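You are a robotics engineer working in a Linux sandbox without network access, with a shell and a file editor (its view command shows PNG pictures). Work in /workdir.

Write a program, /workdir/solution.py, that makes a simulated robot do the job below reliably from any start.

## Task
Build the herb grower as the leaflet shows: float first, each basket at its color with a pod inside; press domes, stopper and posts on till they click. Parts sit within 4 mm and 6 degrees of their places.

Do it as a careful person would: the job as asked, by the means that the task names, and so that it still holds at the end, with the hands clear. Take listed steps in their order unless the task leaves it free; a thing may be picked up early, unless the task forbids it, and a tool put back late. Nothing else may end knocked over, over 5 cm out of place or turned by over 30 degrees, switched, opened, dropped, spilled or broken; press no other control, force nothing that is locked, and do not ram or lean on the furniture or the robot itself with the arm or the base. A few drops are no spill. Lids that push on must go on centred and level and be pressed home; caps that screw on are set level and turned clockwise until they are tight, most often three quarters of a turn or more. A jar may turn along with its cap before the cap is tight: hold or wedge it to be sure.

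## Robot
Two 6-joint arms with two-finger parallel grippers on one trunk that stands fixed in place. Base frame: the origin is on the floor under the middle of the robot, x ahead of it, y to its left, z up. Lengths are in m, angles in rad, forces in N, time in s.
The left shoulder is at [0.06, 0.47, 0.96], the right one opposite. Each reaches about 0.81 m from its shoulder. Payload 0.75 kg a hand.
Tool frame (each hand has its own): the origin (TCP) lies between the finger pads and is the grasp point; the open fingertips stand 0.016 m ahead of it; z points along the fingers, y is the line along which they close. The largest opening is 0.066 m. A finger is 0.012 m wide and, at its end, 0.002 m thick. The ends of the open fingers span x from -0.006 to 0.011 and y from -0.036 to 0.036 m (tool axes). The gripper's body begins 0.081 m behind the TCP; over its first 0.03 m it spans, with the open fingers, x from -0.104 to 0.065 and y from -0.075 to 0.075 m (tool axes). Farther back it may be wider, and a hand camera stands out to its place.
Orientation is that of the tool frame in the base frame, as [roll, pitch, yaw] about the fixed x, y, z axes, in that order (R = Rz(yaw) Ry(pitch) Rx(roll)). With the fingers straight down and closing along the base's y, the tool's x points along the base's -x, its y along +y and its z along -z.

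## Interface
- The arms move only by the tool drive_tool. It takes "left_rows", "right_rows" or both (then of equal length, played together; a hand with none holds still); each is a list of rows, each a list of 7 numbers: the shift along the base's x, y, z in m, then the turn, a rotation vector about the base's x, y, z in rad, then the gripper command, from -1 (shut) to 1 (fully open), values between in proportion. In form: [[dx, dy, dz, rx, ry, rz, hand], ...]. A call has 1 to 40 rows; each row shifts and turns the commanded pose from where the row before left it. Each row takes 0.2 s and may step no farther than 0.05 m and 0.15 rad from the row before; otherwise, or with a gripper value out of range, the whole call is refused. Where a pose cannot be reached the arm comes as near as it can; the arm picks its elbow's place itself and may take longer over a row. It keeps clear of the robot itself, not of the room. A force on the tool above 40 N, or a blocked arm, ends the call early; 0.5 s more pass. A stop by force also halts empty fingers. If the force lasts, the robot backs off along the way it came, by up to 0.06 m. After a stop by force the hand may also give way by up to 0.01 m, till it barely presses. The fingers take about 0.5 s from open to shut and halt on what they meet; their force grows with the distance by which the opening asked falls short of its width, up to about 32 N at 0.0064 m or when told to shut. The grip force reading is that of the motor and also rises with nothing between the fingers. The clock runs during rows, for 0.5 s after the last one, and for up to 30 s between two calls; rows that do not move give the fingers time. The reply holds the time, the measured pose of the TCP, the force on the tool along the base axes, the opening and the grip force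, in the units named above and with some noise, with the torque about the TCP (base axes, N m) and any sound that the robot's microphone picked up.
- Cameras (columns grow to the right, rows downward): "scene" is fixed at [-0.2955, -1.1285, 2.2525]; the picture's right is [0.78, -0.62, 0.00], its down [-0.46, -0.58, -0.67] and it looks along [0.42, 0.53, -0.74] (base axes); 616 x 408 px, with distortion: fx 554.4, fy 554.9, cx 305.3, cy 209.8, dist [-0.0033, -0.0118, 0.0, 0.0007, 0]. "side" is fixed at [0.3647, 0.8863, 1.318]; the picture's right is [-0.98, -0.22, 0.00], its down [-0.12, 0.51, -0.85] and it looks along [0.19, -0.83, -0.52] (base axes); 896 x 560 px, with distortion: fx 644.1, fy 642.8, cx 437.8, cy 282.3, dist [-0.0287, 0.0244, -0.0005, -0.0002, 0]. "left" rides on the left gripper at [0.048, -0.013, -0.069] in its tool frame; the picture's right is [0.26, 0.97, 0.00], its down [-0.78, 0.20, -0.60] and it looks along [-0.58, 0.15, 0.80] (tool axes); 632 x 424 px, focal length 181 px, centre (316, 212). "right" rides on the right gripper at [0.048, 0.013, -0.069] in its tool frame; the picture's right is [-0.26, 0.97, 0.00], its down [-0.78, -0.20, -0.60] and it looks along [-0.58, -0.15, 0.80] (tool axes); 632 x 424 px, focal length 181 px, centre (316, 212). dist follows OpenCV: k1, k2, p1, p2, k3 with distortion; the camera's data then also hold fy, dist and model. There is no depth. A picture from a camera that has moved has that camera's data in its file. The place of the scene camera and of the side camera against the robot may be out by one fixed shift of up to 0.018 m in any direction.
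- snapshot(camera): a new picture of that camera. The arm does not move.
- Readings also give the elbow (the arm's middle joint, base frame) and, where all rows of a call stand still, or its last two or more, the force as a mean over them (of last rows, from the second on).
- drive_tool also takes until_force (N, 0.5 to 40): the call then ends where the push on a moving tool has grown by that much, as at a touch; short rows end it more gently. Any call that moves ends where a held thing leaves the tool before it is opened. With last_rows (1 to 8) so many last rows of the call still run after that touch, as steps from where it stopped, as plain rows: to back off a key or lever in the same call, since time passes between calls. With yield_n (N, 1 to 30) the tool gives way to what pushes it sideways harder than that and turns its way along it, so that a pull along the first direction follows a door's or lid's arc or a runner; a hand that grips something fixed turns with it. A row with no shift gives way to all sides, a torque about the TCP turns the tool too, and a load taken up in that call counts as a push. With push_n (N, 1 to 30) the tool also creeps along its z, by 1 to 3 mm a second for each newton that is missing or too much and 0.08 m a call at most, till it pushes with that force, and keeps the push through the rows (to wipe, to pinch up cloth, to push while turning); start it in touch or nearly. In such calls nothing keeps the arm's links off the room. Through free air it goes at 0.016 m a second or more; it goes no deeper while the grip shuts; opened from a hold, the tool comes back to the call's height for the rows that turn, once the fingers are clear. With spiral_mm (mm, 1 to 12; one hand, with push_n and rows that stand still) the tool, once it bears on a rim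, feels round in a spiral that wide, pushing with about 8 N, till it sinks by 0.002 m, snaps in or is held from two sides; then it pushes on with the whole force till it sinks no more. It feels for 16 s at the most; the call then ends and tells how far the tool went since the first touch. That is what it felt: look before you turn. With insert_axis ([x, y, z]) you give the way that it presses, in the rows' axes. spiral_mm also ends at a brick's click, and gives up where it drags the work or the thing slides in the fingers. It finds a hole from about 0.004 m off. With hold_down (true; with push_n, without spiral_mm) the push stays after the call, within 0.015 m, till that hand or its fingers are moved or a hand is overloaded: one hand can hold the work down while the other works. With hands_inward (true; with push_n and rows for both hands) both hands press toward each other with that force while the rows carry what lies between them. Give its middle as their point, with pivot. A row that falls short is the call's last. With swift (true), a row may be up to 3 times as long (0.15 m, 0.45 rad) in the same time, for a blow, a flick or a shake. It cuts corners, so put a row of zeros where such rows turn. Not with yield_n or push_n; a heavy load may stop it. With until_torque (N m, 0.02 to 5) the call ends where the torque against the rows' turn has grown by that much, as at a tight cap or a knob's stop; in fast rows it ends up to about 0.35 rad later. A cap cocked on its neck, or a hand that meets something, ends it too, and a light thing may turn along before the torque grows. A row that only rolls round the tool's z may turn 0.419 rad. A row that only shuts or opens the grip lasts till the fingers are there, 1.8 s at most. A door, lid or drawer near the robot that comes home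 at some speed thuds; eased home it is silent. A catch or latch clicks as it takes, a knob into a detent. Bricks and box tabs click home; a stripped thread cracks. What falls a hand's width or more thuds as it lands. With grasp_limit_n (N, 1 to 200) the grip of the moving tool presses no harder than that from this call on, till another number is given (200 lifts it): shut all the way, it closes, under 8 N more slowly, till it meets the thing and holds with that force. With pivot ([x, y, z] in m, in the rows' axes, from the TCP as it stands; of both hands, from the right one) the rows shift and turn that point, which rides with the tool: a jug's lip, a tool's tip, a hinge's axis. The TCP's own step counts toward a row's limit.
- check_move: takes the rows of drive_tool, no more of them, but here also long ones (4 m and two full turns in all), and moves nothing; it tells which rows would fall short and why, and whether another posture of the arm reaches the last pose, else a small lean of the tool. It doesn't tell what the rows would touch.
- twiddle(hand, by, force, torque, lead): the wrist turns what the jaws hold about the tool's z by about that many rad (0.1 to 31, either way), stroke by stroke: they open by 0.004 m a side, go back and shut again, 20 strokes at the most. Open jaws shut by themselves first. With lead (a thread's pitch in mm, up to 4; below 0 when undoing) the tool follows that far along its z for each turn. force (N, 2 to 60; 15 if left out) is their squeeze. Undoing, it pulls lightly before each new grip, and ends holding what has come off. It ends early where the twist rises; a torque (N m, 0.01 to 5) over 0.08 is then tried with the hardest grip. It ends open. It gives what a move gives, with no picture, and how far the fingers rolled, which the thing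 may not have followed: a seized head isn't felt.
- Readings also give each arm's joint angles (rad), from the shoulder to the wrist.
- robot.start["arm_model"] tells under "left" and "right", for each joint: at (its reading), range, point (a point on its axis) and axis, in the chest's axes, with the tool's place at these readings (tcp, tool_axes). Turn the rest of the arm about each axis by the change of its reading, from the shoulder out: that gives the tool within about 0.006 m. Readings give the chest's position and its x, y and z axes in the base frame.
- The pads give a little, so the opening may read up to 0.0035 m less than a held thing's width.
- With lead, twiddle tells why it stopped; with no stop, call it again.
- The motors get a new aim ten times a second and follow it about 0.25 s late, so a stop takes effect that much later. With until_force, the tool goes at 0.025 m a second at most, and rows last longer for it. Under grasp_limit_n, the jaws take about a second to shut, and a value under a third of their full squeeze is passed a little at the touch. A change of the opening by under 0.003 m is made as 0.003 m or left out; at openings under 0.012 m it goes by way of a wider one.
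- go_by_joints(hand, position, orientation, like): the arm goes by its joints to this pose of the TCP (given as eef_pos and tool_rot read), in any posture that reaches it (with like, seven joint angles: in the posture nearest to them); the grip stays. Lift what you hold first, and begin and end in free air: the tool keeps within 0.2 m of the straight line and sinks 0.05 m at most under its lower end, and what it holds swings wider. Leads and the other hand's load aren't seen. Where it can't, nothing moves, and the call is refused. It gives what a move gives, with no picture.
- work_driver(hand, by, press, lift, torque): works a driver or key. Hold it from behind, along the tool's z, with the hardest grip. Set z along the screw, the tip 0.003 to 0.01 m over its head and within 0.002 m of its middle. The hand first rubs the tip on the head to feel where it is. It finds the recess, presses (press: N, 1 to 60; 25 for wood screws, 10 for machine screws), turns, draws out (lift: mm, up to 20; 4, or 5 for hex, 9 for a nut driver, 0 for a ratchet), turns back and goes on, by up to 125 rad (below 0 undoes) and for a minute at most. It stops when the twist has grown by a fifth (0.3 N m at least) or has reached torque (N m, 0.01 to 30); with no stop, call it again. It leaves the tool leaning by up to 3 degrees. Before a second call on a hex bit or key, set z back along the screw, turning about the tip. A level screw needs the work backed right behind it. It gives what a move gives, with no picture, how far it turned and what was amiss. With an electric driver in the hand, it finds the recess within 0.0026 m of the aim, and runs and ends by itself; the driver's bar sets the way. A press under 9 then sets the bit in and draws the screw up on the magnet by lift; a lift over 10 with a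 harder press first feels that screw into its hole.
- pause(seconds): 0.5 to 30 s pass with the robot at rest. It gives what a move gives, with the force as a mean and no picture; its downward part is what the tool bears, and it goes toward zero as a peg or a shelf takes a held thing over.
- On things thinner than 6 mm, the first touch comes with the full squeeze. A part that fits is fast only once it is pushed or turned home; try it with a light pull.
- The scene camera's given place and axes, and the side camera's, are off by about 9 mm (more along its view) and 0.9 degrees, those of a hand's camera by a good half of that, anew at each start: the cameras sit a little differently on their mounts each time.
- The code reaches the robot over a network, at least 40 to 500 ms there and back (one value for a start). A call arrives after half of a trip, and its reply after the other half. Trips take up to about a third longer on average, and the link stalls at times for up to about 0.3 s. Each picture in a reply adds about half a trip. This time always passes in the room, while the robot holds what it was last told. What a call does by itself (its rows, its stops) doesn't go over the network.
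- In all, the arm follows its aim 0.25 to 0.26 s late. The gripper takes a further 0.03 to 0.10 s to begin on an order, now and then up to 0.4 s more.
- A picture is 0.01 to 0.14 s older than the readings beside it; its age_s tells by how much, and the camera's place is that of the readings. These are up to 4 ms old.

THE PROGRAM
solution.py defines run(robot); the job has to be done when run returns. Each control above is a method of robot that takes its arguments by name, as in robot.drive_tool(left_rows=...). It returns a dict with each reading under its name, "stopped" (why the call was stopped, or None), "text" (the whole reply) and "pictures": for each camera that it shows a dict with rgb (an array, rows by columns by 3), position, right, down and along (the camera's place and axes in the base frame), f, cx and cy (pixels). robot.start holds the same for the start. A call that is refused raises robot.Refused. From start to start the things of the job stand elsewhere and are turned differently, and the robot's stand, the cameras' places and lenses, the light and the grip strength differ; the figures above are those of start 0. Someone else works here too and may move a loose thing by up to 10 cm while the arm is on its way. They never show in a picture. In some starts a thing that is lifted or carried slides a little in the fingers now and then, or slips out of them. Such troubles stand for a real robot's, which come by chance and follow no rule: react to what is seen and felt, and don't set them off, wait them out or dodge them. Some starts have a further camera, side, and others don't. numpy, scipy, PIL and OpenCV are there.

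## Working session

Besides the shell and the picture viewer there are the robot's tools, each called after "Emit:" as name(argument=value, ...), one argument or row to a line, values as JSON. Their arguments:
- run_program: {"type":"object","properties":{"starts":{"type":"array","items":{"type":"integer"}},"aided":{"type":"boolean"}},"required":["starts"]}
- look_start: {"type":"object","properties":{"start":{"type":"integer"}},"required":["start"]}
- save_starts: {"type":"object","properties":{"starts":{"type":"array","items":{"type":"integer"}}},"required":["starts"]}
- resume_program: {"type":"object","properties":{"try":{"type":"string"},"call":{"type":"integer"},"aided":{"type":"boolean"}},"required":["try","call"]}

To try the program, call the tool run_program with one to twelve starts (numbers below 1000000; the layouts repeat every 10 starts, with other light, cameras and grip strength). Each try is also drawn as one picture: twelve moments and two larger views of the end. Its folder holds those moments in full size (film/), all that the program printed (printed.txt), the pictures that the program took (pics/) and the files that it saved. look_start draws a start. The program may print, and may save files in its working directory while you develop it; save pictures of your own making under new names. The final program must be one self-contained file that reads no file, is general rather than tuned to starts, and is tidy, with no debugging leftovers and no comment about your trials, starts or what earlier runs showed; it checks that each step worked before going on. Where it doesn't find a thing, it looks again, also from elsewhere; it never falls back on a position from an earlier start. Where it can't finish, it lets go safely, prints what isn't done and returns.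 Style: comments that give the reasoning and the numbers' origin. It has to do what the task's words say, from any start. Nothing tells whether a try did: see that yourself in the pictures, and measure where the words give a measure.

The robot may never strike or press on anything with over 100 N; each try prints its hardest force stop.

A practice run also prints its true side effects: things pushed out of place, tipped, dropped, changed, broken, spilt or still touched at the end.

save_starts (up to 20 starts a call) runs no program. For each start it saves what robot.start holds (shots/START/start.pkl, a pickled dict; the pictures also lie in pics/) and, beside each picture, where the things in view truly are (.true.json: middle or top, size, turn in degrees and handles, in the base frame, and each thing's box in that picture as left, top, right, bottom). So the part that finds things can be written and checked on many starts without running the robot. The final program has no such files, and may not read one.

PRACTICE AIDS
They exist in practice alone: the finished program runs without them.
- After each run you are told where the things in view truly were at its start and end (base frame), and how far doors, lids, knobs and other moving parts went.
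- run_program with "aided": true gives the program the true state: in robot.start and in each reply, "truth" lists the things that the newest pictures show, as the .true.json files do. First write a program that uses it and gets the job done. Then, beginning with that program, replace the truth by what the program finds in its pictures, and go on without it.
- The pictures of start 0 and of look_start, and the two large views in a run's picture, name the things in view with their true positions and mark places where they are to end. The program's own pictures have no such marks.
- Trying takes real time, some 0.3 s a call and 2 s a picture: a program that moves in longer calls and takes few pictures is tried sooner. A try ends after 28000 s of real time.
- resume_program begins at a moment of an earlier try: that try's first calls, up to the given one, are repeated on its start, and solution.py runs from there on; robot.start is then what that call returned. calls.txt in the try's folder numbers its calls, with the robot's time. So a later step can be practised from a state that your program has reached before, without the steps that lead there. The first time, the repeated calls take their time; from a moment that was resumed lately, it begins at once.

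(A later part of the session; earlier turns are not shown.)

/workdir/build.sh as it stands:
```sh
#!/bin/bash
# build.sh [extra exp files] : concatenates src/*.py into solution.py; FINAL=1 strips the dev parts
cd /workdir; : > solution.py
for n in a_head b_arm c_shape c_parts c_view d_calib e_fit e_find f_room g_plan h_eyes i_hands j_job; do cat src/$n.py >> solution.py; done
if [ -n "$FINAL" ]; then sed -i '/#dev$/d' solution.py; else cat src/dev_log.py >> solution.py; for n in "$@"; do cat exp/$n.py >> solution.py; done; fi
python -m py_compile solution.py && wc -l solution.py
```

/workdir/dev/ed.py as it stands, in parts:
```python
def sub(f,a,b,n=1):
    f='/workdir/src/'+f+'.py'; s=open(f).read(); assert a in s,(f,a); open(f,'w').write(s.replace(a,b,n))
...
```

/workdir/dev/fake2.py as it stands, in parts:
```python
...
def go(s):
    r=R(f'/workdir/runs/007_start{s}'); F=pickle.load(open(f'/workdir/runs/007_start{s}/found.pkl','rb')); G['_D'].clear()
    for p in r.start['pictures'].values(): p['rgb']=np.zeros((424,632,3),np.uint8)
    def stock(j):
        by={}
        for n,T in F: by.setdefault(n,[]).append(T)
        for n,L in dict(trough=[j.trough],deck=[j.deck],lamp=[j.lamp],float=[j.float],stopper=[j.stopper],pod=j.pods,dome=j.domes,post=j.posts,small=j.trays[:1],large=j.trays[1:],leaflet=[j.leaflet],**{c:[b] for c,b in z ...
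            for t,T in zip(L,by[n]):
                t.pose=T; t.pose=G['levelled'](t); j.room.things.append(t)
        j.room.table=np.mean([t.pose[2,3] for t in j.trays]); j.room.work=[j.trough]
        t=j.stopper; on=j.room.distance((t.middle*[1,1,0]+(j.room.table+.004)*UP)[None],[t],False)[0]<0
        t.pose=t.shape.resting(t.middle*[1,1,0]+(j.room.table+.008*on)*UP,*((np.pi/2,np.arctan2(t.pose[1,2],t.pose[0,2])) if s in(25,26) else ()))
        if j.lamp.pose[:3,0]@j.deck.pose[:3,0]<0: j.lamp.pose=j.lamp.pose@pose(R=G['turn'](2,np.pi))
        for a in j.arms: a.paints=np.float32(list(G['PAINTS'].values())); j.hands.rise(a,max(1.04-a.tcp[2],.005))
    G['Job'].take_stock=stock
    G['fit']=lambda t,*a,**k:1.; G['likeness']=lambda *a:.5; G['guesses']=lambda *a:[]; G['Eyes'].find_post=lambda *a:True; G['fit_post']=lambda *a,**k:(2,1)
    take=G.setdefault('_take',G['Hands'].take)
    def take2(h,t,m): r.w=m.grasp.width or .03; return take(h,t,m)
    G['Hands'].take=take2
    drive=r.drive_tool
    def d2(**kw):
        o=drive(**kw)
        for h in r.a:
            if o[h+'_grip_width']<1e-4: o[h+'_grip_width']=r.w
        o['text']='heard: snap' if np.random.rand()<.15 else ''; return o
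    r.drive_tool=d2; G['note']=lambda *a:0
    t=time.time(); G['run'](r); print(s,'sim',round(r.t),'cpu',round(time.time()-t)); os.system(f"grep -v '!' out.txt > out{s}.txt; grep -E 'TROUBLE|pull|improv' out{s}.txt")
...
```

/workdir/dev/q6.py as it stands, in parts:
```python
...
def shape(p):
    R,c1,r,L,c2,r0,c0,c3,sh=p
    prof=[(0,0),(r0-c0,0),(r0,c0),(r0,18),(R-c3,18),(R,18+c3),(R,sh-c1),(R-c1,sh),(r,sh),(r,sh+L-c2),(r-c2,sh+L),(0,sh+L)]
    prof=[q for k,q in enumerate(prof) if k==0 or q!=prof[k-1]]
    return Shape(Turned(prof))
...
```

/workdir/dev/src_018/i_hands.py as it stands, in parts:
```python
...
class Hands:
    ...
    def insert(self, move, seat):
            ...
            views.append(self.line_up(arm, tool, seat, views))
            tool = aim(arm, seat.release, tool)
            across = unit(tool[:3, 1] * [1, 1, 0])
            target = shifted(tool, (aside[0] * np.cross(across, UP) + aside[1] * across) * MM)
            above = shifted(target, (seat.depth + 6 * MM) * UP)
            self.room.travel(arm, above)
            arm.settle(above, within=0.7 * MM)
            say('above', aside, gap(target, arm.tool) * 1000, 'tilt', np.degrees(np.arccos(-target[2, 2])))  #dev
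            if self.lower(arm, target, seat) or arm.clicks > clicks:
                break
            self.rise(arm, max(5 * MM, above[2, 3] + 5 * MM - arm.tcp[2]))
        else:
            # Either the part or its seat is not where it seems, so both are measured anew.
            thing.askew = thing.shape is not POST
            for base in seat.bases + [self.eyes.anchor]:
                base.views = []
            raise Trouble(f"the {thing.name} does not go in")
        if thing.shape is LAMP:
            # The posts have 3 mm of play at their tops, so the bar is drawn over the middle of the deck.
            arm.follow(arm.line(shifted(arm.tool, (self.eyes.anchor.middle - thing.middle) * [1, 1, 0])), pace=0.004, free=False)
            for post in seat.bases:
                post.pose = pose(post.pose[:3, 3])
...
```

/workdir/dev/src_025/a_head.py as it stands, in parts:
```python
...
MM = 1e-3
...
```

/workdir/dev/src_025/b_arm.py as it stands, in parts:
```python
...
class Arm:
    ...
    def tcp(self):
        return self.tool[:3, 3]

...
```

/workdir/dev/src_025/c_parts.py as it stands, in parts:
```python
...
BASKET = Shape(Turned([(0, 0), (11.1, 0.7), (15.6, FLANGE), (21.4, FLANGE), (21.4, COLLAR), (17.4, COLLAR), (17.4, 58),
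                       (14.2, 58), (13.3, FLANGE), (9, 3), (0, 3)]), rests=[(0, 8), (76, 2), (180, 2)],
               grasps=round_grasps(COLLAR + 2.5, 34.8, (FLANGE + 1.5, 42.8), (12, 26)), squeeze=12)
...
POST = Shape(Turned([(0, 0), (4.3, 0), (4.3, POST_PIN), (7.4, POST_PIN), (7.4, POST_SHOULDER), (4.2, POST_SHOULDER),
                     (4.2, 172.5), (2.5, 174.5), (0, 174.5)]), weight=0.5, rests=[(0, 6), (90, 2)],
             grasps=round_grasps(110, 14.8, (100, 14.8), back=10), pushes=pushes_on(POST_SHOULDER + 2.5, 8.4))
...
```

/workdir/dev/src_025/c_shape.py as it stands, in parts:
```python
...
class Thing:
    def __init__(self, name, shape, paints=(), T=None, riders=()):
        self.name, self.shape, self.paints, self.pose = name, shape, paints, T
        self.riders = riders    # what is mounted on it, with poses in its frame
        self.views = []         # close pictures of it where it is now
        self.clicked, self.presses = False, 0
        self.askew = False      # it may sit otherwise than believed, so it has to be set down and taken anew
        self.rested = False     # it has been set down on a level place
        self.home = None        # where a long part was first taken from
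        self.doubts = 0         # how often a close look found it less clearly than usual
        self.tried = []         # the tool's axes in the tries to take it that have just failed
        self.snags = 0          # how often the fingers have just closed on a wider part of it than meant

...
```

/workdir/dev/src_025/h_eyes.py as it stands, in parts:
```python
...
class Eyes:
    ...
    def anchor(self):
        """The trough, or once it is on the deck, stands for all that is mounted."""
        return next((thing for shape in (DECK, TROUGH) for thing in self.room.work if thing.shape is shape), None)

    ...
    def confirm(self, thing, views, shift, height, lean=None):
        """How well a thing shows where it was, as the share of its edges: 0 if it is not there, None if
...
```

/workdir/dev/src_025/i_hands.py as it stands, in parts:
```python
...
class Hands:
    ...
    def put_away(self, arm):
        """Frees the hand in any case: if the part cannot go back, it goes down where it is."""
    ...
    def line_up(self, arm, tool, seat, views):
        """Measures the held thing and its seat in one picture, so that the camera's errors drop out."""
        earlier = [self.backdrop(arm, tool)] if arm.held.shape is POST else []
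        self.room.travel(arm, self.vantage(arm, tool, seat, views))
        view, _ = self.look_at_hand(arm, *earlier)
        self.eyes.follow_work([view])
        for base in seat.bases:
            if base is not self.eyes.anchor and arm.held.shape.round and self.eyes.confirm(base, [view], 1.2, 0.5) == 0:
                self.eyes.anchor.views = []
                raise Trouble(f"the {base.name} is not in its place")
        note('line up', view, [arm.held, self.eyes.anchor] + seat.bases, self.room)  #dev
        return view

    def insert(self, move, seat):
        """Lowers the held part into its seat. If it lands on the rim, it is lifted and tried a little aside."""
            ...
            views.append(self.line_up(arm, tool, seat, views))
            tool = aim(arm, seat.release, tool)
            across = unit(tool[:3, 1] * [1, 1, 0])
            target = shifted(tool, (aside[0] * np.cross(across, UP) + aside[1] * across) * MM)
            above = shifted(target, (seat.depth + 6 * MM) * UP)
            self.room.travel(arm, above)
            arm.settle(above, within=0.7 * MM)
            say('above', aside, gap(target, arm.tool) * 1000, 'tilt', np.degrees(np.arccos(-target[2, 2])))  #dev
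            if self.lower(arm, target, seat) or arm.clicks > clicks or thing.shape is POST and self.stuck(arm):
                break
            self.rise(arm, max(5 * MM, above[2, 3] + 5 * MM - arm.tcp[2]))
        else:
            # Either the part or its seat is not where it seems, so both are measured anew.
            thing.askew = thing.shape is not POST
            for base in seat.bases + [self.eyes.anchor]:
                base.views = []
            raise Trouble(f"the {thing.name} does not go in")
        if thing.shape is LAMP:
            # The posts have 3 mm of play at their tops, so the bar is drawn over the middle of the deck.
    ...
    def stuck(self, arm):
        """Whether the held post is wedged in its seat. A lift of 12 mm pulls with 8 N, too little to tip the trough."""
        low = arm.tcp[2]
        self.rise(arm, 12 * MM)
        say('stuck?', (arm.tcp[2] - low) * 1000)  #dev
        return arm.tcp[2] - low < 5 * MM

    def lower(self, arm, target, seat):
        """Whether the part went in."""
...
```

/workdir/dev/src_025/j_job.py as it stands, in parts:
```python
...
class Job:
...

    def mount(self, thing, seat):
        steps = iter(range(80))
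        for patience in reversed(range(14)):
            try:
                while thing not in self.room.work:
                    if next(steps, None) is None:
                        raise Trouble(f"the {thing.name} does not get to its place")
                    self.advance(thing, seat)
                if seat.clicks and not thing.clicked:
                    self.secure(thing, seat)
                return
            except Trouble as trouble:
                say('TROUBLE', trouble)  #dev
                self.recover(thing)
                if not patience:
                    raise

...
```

```bash
cd /workdir && cat > /tmp/e4.py <<'EOF'
import sys; sys.path.insert(0,'dev')
from ed import *
sub('i_hands','''            if self.lower(arm, target, seat) or arm.clicks > clicks or thing.shape is POST and self.stuck(arm):
                break
''','''            if self.lower(arm, target, seat) or arm.clicks > clicks:
                break
            # A post that has slid in the fingers is in sooner than it seems; on the rim it would stop higher.
            if thing.shape is POST and arm.tcp[2] - target[2, 3] < seat.depth - 3 * MM and self.stuck(arm):
                break
''')
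sub('i_hands','''            if base is not self.eyes.anchor and arm.held.shape.round and self.eyes.confirm(base, [view], 1.2, 0.5) == 0:
                self.eyes.anchor.views = []
''','''            if base is not self.eyes.anchor and arm.held.shape.round and self.eyes.confirm(base, [view], 1.2, 0.5) == 0:
                self.eyes.anchor.views, base.missed = [], base.missed + 1
''')
sub('c_shape','''        self.snags = 0 ''','''        self.seat, self.missed = None, 0        # where it was mounted, and how often a look missed it there
        self.snags = 0 ''')
sub('j_job','''    def mount(self, thing, seat):
        steps = iter(range(80))
        for patience in reversed(range(14)):
            try:
''','''    def restore(self, basket):
        """Seeks a basket that is missed in its hole, and puts it in again if it has come out."""
        for arm in self.arms:
            if arm.held:
                self.hands.put_away(arm)
        basket.views, basket.missed = [], 0
        self.room.work.remove(basket)
        self.mount(basket, basket.seat)

    def mount(self, thing, seat):
        steps, thing.seat = iter(range(80)), seat
        for patience in reversed(range(14)):
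            if seat.bases[0].shape is BASKET and seat.bases[0].missed > 1:
                self.restore(seat.bases[0])
            try:
''')
EOF
python /tmp/e4.py && ./build.sh && grep -n "def second_thoughts" -A32 src/e_find.py && grep -n "def ranked" -A25 src/e_find.py
```

```text
2707 solution.py
198:def second_thoughts(thing, trials, views, others):
199-    """A fit stays near where it began, so unless nearly all edges were found the best trial is tried again.
200-    A standing thing is tipped, if there is a reason why it might lean. A long thing is slid along its long
201-    edges, which fit anywhere, and then, as long as that helps, moved each way by the 5 mm between its edges."""
202-    def tried(poses, rough):
203-        return sorted(trials + ranked(trials[0][3], poses, views, others, rough), key=lambda trial: -trial[0])
204-
205-    if not trials or trials[0][1] > 0.8:
206-        return trials
207-    best = trials[0][3]
208-    if best.shape.round:
209-        may_lean = lean_of(best.pose) < 40 * DEG and best.shape is not POST and (thing.askew or on_edge(best, others))
210-        return tried(tipped(best) if may_lean else [], True)
211-    trials = tried([best.pose @ pose([x * MM, 0, 0]) for x in (0, 12, -12, 25, -25, 38, -38, 51, -51)], True)
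212-    kicks = [(5, 0, 0, 0, 0, 0), (0, 4, 0, 0, 0, 0), (0, 0, 0, 0, 0, 2)]
213-    level = thing.pose is not None and (best.shape is TROUGH or thing.riders)
214-    if best.shape in (DECK, LAMP) and not level:            # left at their seats, these may lie askew
215-        kicks += [(0, 0, 6, 0, 0, 0), (0, 0, 0, 4, 0, 0), (0, 0, 0, 10, 0, 0), (0, 0, 0, 0, 2.5, 0), (0, 0, 0, 0, 6, 0)]
216-    kicks = nudged(pose(), np.vstack([np.zeros(6), kicks, np.negative(kicks)]) * np.repeat([MM, DEG], 3))
217-    for _ in range(4):
218-        before, T = trials[0][1], trials[0][3].pose
219-        if level:
220-            T = laid_flat(T, thing.pose[2, 3])
221-        if before < 0.85:
222-            trials = tried(T @ kicks, False)
223-        if trials[0][1] < before + 0.02:
224-            break
225-    return trials
226-
227-
228-def lying_posts(views, room, post, low, high):
229-    """A post mirrors what is round it, so a lying one is found by its two long sides alone: in the
230-    pictures laid flat at the height of its axis, on the table, on a tray or across a tray's edge."""
159:def ranked(thing, poses, views, others, rough=True):
160-    """The thing fitted from each of the poses, as (score, edges, paint, thing), the best first."""
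161-    trials = []
162-    for T in poses:
163-        trial, around = thing.at(T), others + [rider.at(T @ rider.pose) for rider in thing.riders]
164-        near = showing(trial, views)[:12]
165-        if trial.shape.round:
166-            # A dome's faint edges would let it lean by chance, so without a reason it stays level.
167-            level = trial.shape is DOME and lean_of(T) < 1 * DEG and not on_edge(trial, others)
168-            loose = spread(trial, 5, 4, 4, 10) if 0.5 < lean_of(T) < 2.6 else spread(trial, 6, 6, 3 * (not level), 3)
169-            edges = fit(trial, near, loose, around, (4, 3, 2, 1.5, 1))
170-        else:
171-            # Reaching far, a fit would use height and lean to put two parallel edges on one step.
172-            if rough:
173-                fit(trial, near, spread(trial, 6, 0.2, 0.02, 3), around, (6, 5, 4, 3, 2))
174-            edges = fit(trial, near, spread(trial, 3, 1.5, 0.4, 1.5), around, (2, 2, 1.5, 1, 1))
175-        paint = likeness(trial, near, around)
176-        skin = carry(trial.pose, trial.shape.skin) + 4 * MM * UP          # clear of what it stands on
177-        # Where pictures leave it open, a thing is rather as it was than not, and rather not upside down.
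178-        belief = 1.12 if T is thing.pose else 0.88 if lean_of(T) > 2.6 else 1
179-        if not any((other.distance(skin) < -2 * MM).mean() > 0.15
180-                   or other.shape is trial.shape and norm(other.middle - trial.middle) < 14 * MM for other in others):
181-            trials.append((belief * edges * (paint + 0.2), edges, paint, trial))
182-    return sorted(trials, key=lambda trial: -trial[0])
183-
184-
```

```bash
cd /workdir && python dev/tr.py 025_start457 1500 1740 dome deck "=====|pick|place|shut|in hand|above|short|TROUBLE|set down \[|press|confirm (deck|.*basket)" | cut -c1-135 | head -70
```

```text
1502 ===== dome on the yellow basket   TRUE [-39.  27.  27.] tilt 0 at [462. 228. 834.]
1509 pick dome right 2.62   TRUE [-39.  27.  27.] tilt 0 at [462. 228. 834.]
1523 pick dome right 2.22   TRUE [-39.  27.  27.] tilt 0 at [462. 228. 834.]
1534 shut dome 40.2 41.0 32.8 [-1.2 -0.3  0.   0.4  6.  -2.4]   TRUE [-39.  27.  27.] tilt 0 at [462. 228. 834.]
1536 in hand dome 0 0.54 0.38 first 0.54 0.38 [ 0.7 -0.1  0.7] [ 0.1  0.1 -0. ] w 40.2   TRUE [-39.  27.  27.] tilt 0 at [462. 228. 834
1536 picked dome askew False False -0.8 0.54   TRUE [-39.  27.  27.] tilt 0 at [462. 228. 834.]
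1536 place dome right False 1.86   TRUE [-39.  27.  27.] tilt 0 at [462. 228. 834.]
1540 in hand dome 0 0.74 0.59 first 0.74 0.59 [ 1.  -0.   1.1] [-0.3 -0.3  0.1] w 40.2   TRUE [-39.  27.  27.] tilt 0 at [462. 228. 834
1545 set down [ 1.4  2.   1.4 11.3 -5.6 -3.3] [362.  56. 739.]   TRUE [-39.  27.  27.] tilt 0 at [462. 228. 834.]
1550 pick dome left 1.2   TRUE [-39.  27.  27.] tilt 0 at [462. 228. 834.]
1566 pick dome left 0.8   TRUE [-39.  27.  27.] tilt 0 at [462. 228. 834.]
1578 shut dome 40.2 41.0 32.8 [ 0.6 -1.1 -0.4 -1.4 -4.9  2.3]   TRUE [-39.  27.  27.] tilt 0 at [462. 228. 834.]
1580 in hand dome 0 0.74 0.7 first 0.74 0.7 [ 0.1 -0.2  0. ] [-0.1  0.7  0.2] w 40.2   TRUE [-39.  27.  27.] tilt 0 at [462. 228. 834.]
1580 picked dome askew False False -0.8 0.74   TRUE [-39.  27.  27.] tilt 0 at [462. 228. 834.]
1580 place dome left True 0.8   TRUE [-39.  27.  27.] tilt 0 at [462. 228. 834.]
1589 in hand dome 0 0.77 0.26 first 0.77 0.26 [ 0.5 -0.   0.4] [-0.6  0.2  0.2] w 40.2   TRUE [-39.  27.  27.] tilt 0 at [462. 228. 834
1589 confirm deck 0.92 1 [ 0.4 -0.  -0.5] [0.1 0.  0. ]   TRUE [-39.  27.  27.] tilt 0 at [462. 228. 834.]
1589 confirm yellow basket 0.85 0.77 [-0.5  0.4 -0. ] [ 0.   0.  -0.8]   TRUE [-39.  27.  27.] tilt 0 at [462. 228. 834.]
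1592 above (0, 0) [-0.5  0.  17.7  1.5  1.9 -1.1] tilt 0.77   TRUE [ 8.  5. 42.] tilt 1 at [509. 206. 849.]
1594 short 12.87 [ 1.2 -0.6 12.9  1.2 -2.5  0.3]   TRUE [10.  4. 37.] tilt 4 at [511. 205. 844.]
1598 in hand dome 0 0.7 0.4 first 0.7 0.4 [ 0.7 -0.1  0.5] [-0.2  1.2  0.3] w 40.2   TRUE [-39.  27.  27.] tilt 0 at [462. 228. 834.]
1598 confirm deck 0.93 1 [-0.1  0.3  0.5] [ 0.2  0.  -0.1]   TRUE [-39.  27.  27.] tilt 0 at [462. 228. 834.]
1598 confirm yellow basket 0.87 0.7 [ 0.5 -0.3  0. ] [ 0.  -0.  -0.4]   TRUE [-39.  27.  27.] tilt 0 at [462. 228. 834.]
1600 above (0, 0) [ 0.3  0.2 17.7  4.5  3.7  2.4] tilt 1.46   TRUE [10.  5. 42.] tilt 3 at [511. 206. 849.]
1602 short 11.0 [ 0.6 -0.  11.   1.6 -5.1  1.7]   TRUE [10.  4. 36.] tilt 6 at [511. 205. 843.]
1606 in hand dome 0 0.64 0.44 first 0.64 0.44 [ 0.8 -0.1  0.6] [0.4 1.  0.1] w 40.2   TRUE [-39.  27.  27.] tilt 0 at [462. 228. 834.]
1606 confirm deck 0.93 1 [ 0.1 -0.1 -0. ] [0. 0. 0.]   TRUE [-39.  27.  27.] tilt 0 at [462. 228. 834.]
1606 confirm yellow basket 0.89 0.61 [ 0.4  0.3 -0. ] [ 0.   0.  -0.9]   TRUE [-39.  27.  27.] tilt 0 at [462. 228. 834.]
1610 above (1.5, 0) [ 0.2  0.1 19.5  0.   1.4 -0.1] tilt 1.31   TRUE [12.  4. 44.] tilt 6 at [513. 205. 851.]
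1613 short 11.08 [ 1.4 -0.3 11.1 -4.1 -5.5  0.6]   TRUE [13.  3. 36.] tilt 11 at [514. 204. 843.]
1616 in hand dome 0 0.46 0.38 first 0.46 0.38 [ 2.  -0.3  2. ] [-0.3  0.8  0.1] w 40.2   TRUE [-39.  27.  27.] tilt 0 at [462. 228. 834
1616 confirm deck 0.91 1 [-0.1 -0.2 -0.3] [-0.2 -0.1  0. ]   TRUE [-39.  27.  27.] tilt 0 at [462. 228. 834.]
1616 confirm yellow basket 0.88 0.79 [0.2 0.1 0. ] [ 0.   0.  -0.5]   TRUE [-39.  27.  27.] tilt 0 at [462. 228. 834.]
1620 above (-1.5, 0) [-0.4 -0.4 17.9 -2.6  3.4  2.4] tilt 1.15   TRUE [10.  4. 44.] tilt 11 at [511. 205. 851.]
1624 press 4.5 [-0.  -0.  -0.1 -0.   0.  -0. ] [1.7, -0.7, 12.0] 40.2   TRUE [11.  5. 32.] tilt 11 at [512. 206. 839.]
1626 press 9.0 [ 0.1  0.  -0.2  2.4 -1.4 -1.1] [-4.6, 2.7, 17.8] 40.2   TRUE [11.  5. 32.] tilt 11 at [512. 206. 839.]
1627 press 13.5 [ 0.1  0.1 -0.8  1.6 -0.9  1.3] [0.0, 0.5, 24.9] 40.2   TRUE [11.  5. 32.] tilt 11 at [512. 206. 839.]
1628 short 5.63 [ 0.8  0.1  5.7 -2.  -5.   2.8]   TRUE [11.  5. 32.] tilt 11 at [512. 206. 839.]
1631 in hand dome 0 0.5 0.34 first 0.5 0.34 [1.5 0.1 1.5] [-0.8  0.6 -0. ] w 40.2   TRUE [-39.  27.  27.] tilt 0 at [462. 228. 834.]
1631 confirm deck 0.92 1 [ 0.  -0.2  0. ] [-0.  0.  0.]   TRUE [-39.  27.  27.] tilt 0 at [462. 228. 834.]
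1631 confirm yellow basket 0.86 0.7 [0.  0.6 0. ] [ 0.   0.  -1.1]   TRUE [-39.  27.  27.] tilt 0 at [462. 228. 834.]
1633 above (0, 1.5) [-0.4 -0.2 17.2 -1.3  2.   2.6] tilt 1.18   TRUE [12.  6. 43.] tilt 12 at [513. 207. 850.]
1636 short 9.91 [ 0.1 -0.5  9.9 -2.3  3.7 -1.4]   TRUE [11.  5. 35.] tilt 12 at [513. 206. 842.]
1639 in hand dome 0 0.48 0.38 first 0.48 0.38 [ 1.7 -0.   1.6] [-0.2  0.7  0.1] w 40.2   TRUE [-39.  27.  27.] tilt 0 at [463. 228. 834
1639 confirm deck 0.91 1 [0.2 0.5 0.2] [-0.  -0.  -0.1]   TRUE [-39.  27.  27.] tilt 0 at [463. 228. 834.]
1639 confirm yellow basket 0.87 0.72 [-0.3  0.4  0. ] [ 0.   0.  -0.6]   TRUE [-39.  27.  27.] tilt 0 at [463. 228. 834.]
1640 above (0, -1.5) [-0.   0.5 17.1  0.2  2.2  3.7] tilt 0.99   TRUE [10.  4. 43.] tilt 12 at [512. 205. 850.]
1645 press 4.5 [-0.  -0.  -0.1 -0.5 -0.8  2. ] [0.3, -0.1, 13.1] 40.2   TRUE [10.  4. 31.] tilt 12 at [512. 205. 838.]
1646 press 9.0 [ 0.1 -0.  -0.3 -0.5 -0.9  0. ] [-3.4, 2.8, 18.4] 40.2   TRUE [10.  4. 31.] tilt 11 at [512. 205. 838.]
1648 press 13.5 [ 0.2  0.1 -0.5  1.1 -1.8 -0.7] [-2.8, 3.1, 23.7] 40.2   TRUE [10.  4. 31.] tilt 11 at [512. 205. 838.]
1649 short 5.29 [ 1.   0.6  5.3  4.1 -2.3 -0.3]   TRUE [10.  5. 31.] tilt 11 at [512. 206. 838.]
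1652 in hand dome 0 0.55 0.43 first 0.55 0.43 [ 1.  -0.1  1. ] [0.9 0.2 0.1] w 40.2   TRUE [-39.  27.  27.] tilt 0 at [463. 228. 834.]
1652 confirm deck 0.88 1 [ 0.2  0.  -0.4] [-0.  -0.   0.1]   TRUE [-39.  27.  27.] tilt 0 at [463. 228. 834.]
1652 confirm yellow basket 0.92 0.76 [ 0.  -0.4 -0. ] [ 0.   0.  -0.9]   TRUE [-39.  27.  27.] tilt 0 at [463. 228. 834.]
1655 above (0, 0) [-0.6  0.  17.   3.9  5.   1. ] tilt 1.01   TRUE [ 9.  5. 42.] tilt 12 at [511. 206. 849.]
1660 press 4.5 [-0.  -0.  -0.1 -1.6  0.9  0.7] [3.9, -3.2, 14.7] 40.2   TRUE [11.  5. 31.] tilt 12 at [513. 206. 838.]
1661 press 9.0 [ 0.1  0.1 -0.2 -3.2  1.9  0.4] [-0.7, -0.2, 18.8] 40.2   TRUE [11.  5. 31.] tilt 12 at [513. 206. 838.]
1662 press 13.5 [ 0.1  0.1 -0.4 -2.6 -0.8  1.7] [-3.6, 2.8, 24.6] 40.2   TRUE [11.  5. 31.] tilt 12 at [513. 206. 838.]
1663 short 6.08 [ 0.6 -0.4  6.1 -4.3 -3.   1.5]   TRUE [11.  5. 31.] tilt 12 at [513. 206. 838.]
1664 TROUBLE the dome does not go in   TRUE [11.  4. 48.] tilt 12 at [513. 205. 855.]
1680 place dome left False 1.6   TRUE [-39.  27.  27.] tilt 0 at [463. 228. 834.]
1687 in hand dome 0 0.48 0.78 first 0.48 0.78 [ 1.7 -0.   1.5] [-0.3  1.   0.1] w 40.2   TRUE [-39.  27.  27.] tilt 0 at [463. 228. 834
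1692 set down [ 0.  -2.6  2.7 -7.4 -3.1 -0.7] [362.  56. 739.]   TRUE [-39.  27.  27.] tilt 0 at [463. 228. 834.]
1697 pick dome left 1.2   TRUE [-39.  27.  27.] tilt 0 at [463. 228. 834.]
1706 pick dome left 0.8   TRUE [-39.  27.  27.] tilt 0 at [463. 228. 834.]
1723 shut dome 40.2 41.0 33.2 [ 0.6  0.5  0.7 -1.  -0.4 -0.8]   TRUE [-39.  27.  27.] tilt 0 at [463. 228. 834.]
1725 in hand dome 0 0.74 0.76 first 0.74 0.76 [ 0.5 -0.1  0.5] [-0.   0.1  0.1] w 40.2   TRUE [-39.  27.  27.] tilt 0 at [463. 228. 834
1725 picked dome askew False False -0.8 0.74   TRUE [-39.  27.  27.] tilt 0 at [463. 228. 834.]
1725 place dome left True 0.8   TRUE [-39.  27.  27.] tilt 0 at [463. 228. 834.]
1728 in hand dome 0 0.69 0.18 first 0.69 0.18 [0.8 0.  0.5] [-0.4  0.3  0.1] w 40.2   TRUE [-39.  27.  27.] tilt 0 at [463. 228. 834.]
```

```bash
cd /workdir && awk '$1>=1520 && $1<=1840' runs/025_start454/out.txt | grep -E "=====|pick|place|shut|in hand|short|TROUBLE|set down \[|press|down \[|locate" | cut -c1-125 | head -70
```

```text
1530 locate dome 0.72 0.65 lean 25.42 [ 404.4 -114.9  764.1] [-1.1 -0.3 -0.4]
1530 pick dome left 3.35
1549 locate dome 0.72 0.68 lean 24.66 [ 404.6 -114.9  762.4] [ 0.1 -0.  -1.7]
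1549 pick dome left 3.3
1560 down [-1.1  3.2 -6.2 15.6  4.2 -3. ] tilt 23.32
1563 down [-1.   3.3 -9.3  6.   1.3  5.6] tilt 23.32
1567 TROUBLE the fingers did not close well on the dome
1584 locate dome 0.75 0.68 lean 21.97 [ 405.8 -116.   764.2] [-0.5 -1.3  1.8]
1584 pick dome left 3.2
1603 locate dome 0.76 0.61 lean 23.39 [ 404.6 -115.8  763.9] [-1.1  0.2 -0.3]
1603 pick dome left 2.95
1619 down [-2.7  0.9 -2.4  0.7  0.2 -4.6] tilt 28.47
1622 down [-2.4  3.  -3.3  9.6  6.   3. ] tilt 28.47
1625 down [-0.1  1.7  0.   7.3  1.6 -4.3] tilt 28.47
1627 shut dome 40.6 41.0 33.0 [ 0.1  1.3 -0.2  4.6  0.2 -4.8]
1630 in hand dome 0 0.62 0.33 first 0.62 0.33 [-0.7 -0.1  0.5] [ 1.2 -0.5  0.2] w 40.6
1630 picked dome askew True True -0.4 0.62
1630 place dome left False 2.92
1637 in hand dome 0 0.58 0.73 first 0.58 0.73 [-0.7 -0.2  0.1] [0.3 0.2 0.1] w 40.6
1642 set down [ 1.7 -1.8  0.3 -5.  -6.4 -2.5] [426.  200.  740.8]
1648 pick dome left 2.25
1656 locate dome 0.7 0.85 lean 0.0 [428.2 198.1 756.9] [ 0.7 -0.6 -0.5]
1656 pick dome left 1.85
1669 down [ 0.9  0.3  0.6  1.7 -7.   4.9] tilt 20.0
1671 shut dome 40.2 41.0 33.0 [-0.   0.7  0.2  3.1 -4.4  4.9]
1674 in hand dome 0 0.72 0.6 first 0.72 0.6 [-0.6 -0.1 -0.4] [-0.8 -0.5  0.2] w 40.2
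1674 picked dome askew False False -0.8 0.72
1674 place dome left True 1.6
1681 in hand dome 0 0.69 0.69 first 0.69 0.69 [-0.1  0.3 -0.3] [ 0.7 -0.3 -0.4] w 40.2
1688 short 9.18 [  1.4  -0.6   9.2  -3.2 -12.3  -2.1]
1692 in hand dome 0 0.63 0.6 first 0.63 0.6 [-0.   0.1 -0.1] [ 0.1  0.4 -0.1] w 40.2
1700 short 8.24 [  2.    0.3   8.2  -2.5 -10.1  -1. ]
1703 in hand dome 0 0.63 0.64 first 0.63 0.64 [0.3 0.3 0.1] [0.3 0.9 0. ] w 40.2
1711 short 7.31 [  1.5   0.1   7.3  -4.7 -10.1  -3.2]
1715 in hand dome 0 0.6 0.8 first 0.6 0.8 [0.2 0.1 0.1] [-1.1 -0.   0.4] w 40.2
1725 short 11.71 [  1.6  -1.   11.7  -3.8 -11.5   1.7]
1728 in hand dome 0 0.67 0.7 first 0.67 0.7 [0.5 0.2 0.4] [-0.9  1.4  0.4] w 40.2
1736 short 11.11 [ 0.8 -0.2 11.1 -3.9 -5.9 -1.9]
1740 in hand dome 0 0.59 0.76 first 0.59 0.76 [ 0.1 -0.1  0.1] [-0.   1.2  0.2] w 40.2
1749 short 12.17 [ 2.1 -1.4 12.2 -4.3 -6.6 -1.2]
1753 in hand dome 0 0.59 0.66 first 0.59 0.66 [0.3 0.  0.2] [-0.1  0.9  0.2] w 40.2
1760 short 12.42 [  2.2  -1.7  12.4  -5.9 -10.2  -0.1]
1762 TROUBLE the dome does not go in
1772 locate deck 0.86 0.51 lean 0.36 [546.8 168.5 814.1] [0.6 0.6 2.3]
1772 place dome left False 3.21
1784 in hand dome 0 0.63 0.78 first 0.63 0.78 [0.3 0.2 0.2] [ 0.5  1.7 -0.1] w 40.2
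1790 set down [ 0.2 -1.4 -0.4  0.5 -6.  -0.1] [426.   56.  740.8]
1795 pick dome left 2.53
1805 locate dome 0.75 0.86 lean 0.0 [426.7  54.9 758.3] [0.  0.  0.9]
1805 pick dome left 2.09
1817 down [ 0.2 -0.   0.7  0.2 -4.   4.4] tilt 20.0
1819 shut dome 40.2 41.0 33.0 [ 0.2  0.1  0.6  1.9 -3.   4.5]
1821 in hand dome 0 0.71 0.78 first 0.71 0.78 [ 0.9 -0.1  0.9] [ 1.1  0.1 -0.4] w 40.2
1821 picked dome askew False False -0.8 0.71
1821 place dome left True 1.64
1829 in hand dome 0 0.72 0.74 first 0.72 0.74 [0.6 0.1 0.7] [ 0.  -0.6 -0.2] w 40.2
1835 short 10.84 [ 0.2 -1.7 10.8 -7.1 -3.5  0.6]
1838 in hand dome 0 0.7 0.64 first 0.7 0.64 [1.2 0.2 1. ] [ 1.2  0.5 -0.4] w 40.2
```

```bash
cd /workdir && sed 's/^    take=G.setdefault/    conf=G.setdefault("_conf",G["Eyes"].confirm); cnt=[0]\n    def conf2(e,t,v,*a):\n        if t.shape is G["BASKET"] and a==(1.2,0.5):\n            cnt[0]+=1\n            if cnt[0] in(2,3,9,10): return 0\n        return conf(e,t,v,*a)\n    G["Eyes"].confirm=conf2\n    take=G.setdefault/' dev/fake2.py > dev/fake3.py; (python dev/fake3.py 22 23 20 21 24 > /tmp/fa.txt 2>&1 &) ; python dev/fake2.py 25 26 27 28 29 > /tmp/fb.txt 2>&1; sleep 25; cat /tmp/fa.txt /tmp/fb.txt | grep -v pull | cut -c1-150; grep -A14 "not in its place" /tmp/f22/out23.txt | grep -v confirm | head -24 | cut -c1-100
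```

```text
627 TROUBLE the purple basket is not in its place
641 TROUBLE the purple basket is not in its place
939 TROUBLE the dome does not click
1082 TROUBLE the purple basket is not in its place
1100 TROUBLE the purple basket is not in its place
889 TROUBLE the purple basket is not in its place
910 TROUBLE the purple basket is not in its place
1586 TROUBLE the yellow basket is not in its place
1606 TROUBLE the yellow basket is not in its place
644 improvise yellow basket [24.  6.  0. 11. 17. 41. 46. 48.] 3.9
1016 TROUBLE the purple basket is not in its place
1039 TROUBLE the purple basket is not in its place
1702 TROUBLE the yellow basket is not in its place
1727 TROUBLE the yellow basket is not in its place
825 TROUBLE the purple basket is not in its place
846 TROUBLE the purple basket is not in its place
1535 TROUBLE the yellow basket is not in its place
1566 TROUBLE the yellow basket is not in its place
973 TROUBLE the purple basket is not in its place
990 TROUBLE the purple basket is not in its place
1477 TROUBLE the dome does not click
1666 TROUBLE the purple basket is not in its place
1683 TROUBLE the purple basket is not in its place
22 sim 1634 cpu 31
23 sim 2098 cpu 45
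20 sim 2244 cpu 52
21 sim 2161 cpu 45
24 sim 2315 cpu 43
586 improvise yellow basket [ 46.   6.  -1.  14.  -9.  52. -31.  66.] 3.5
25 sim 2115 cpu 38
26 sim 1964 cpu 42
27 sim 2089 cpu 48
28 sim 1871 cpu 40
29 sim 1876 cpu 41
889 TROUBLE the purple basket is not in its place
904 locate deck 1.0 0.5 lean 0.0 [491.9 163.8 806.8] [0. 0. 0.]
904 place pod left True 0.8
910 in hand pod 0 1.0 0.5 first 1.0 0.5 [-0.  0.  0.] [ 0.  0. -0.] w 24.5
910 TROUBLE the purple basket is not in its place
918 in hand pod 0 1.0 0.5 first 1.0 0.5 [ 0.  0. -0.] [0. 0. 0.] w 24.5
922 lower 3.0 3.01 [ 0.  -0.   3.  -0.2 -0.1  0. ] [-0.2, 0.2, 0.1]
923 lower -2.5 -2.49 [ 0.  -0.  -2.5 -0.2 -0.1  0. ] [-0.2, 0.2, 0.1]
925 lower -6.0 -5.99 [ 0.  -0.  -6.  -0.2 -0.1  0. ] [-0.2, 0.2, 0.1]
926 lower -10.0 -9.99 [  0.   -0.  -10.   -0.2  -0.1   0. ] [-0.2, 0.2, 0.1]
926 set down [  0.   -0.  -10.   -0.2  -0.1   0. ] [378.   -7.9 735.8]
943 locate deck 1.0 0.5 lean 0.0 [491.9 163.8 806.8] [0. 0. 0.]
953 locate purple basket 1.0 0.5 lean 0.0 [534.  188.2 795.8] [0. 0. 0.]
953 seated? purple basket [ 0. -0.  0.] 0.0 [0. 0.]
953 pick pod left 1.3
963 locate pod 1.0 0.5 lean 0.0 [378.1  -8.  759.3] [0. 0. 0.]
--
1586 TROUBLE the yellow basket is not in its place
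1599 locate deck 1.0 0.5 lean 0.0 [491.9 163.8 806.8] [0. 0. 0.]
1599 place dome left True 0.8
1606 in hand dome 0 1.0 0.5 first 1.0 0.5 [ 0.  0. -0.] [-0.  0.  0.] w 41.0
1606 TROUBLE the yellow basket is not in its place
1614 in hand dome 0 1.0 0.5 first 1.0 0.5 [-0. -0.  0.] [-0.  0.  0.] w 41.0
1618 lower 3.0 3.01 [ 0.  -0.1  3.  -0.2 -0.   0.1] [-0.2, 0.2, 0.1]
```

```bash
cd /workdir && cp -r src dev/src_026 && ./build.sh && wc -l solution.py && ls runs | tail -5
```

```text
2707 solution.py
2707 solution.py
025_start457
025_start458
025_start459
025_start463
025_start468
```

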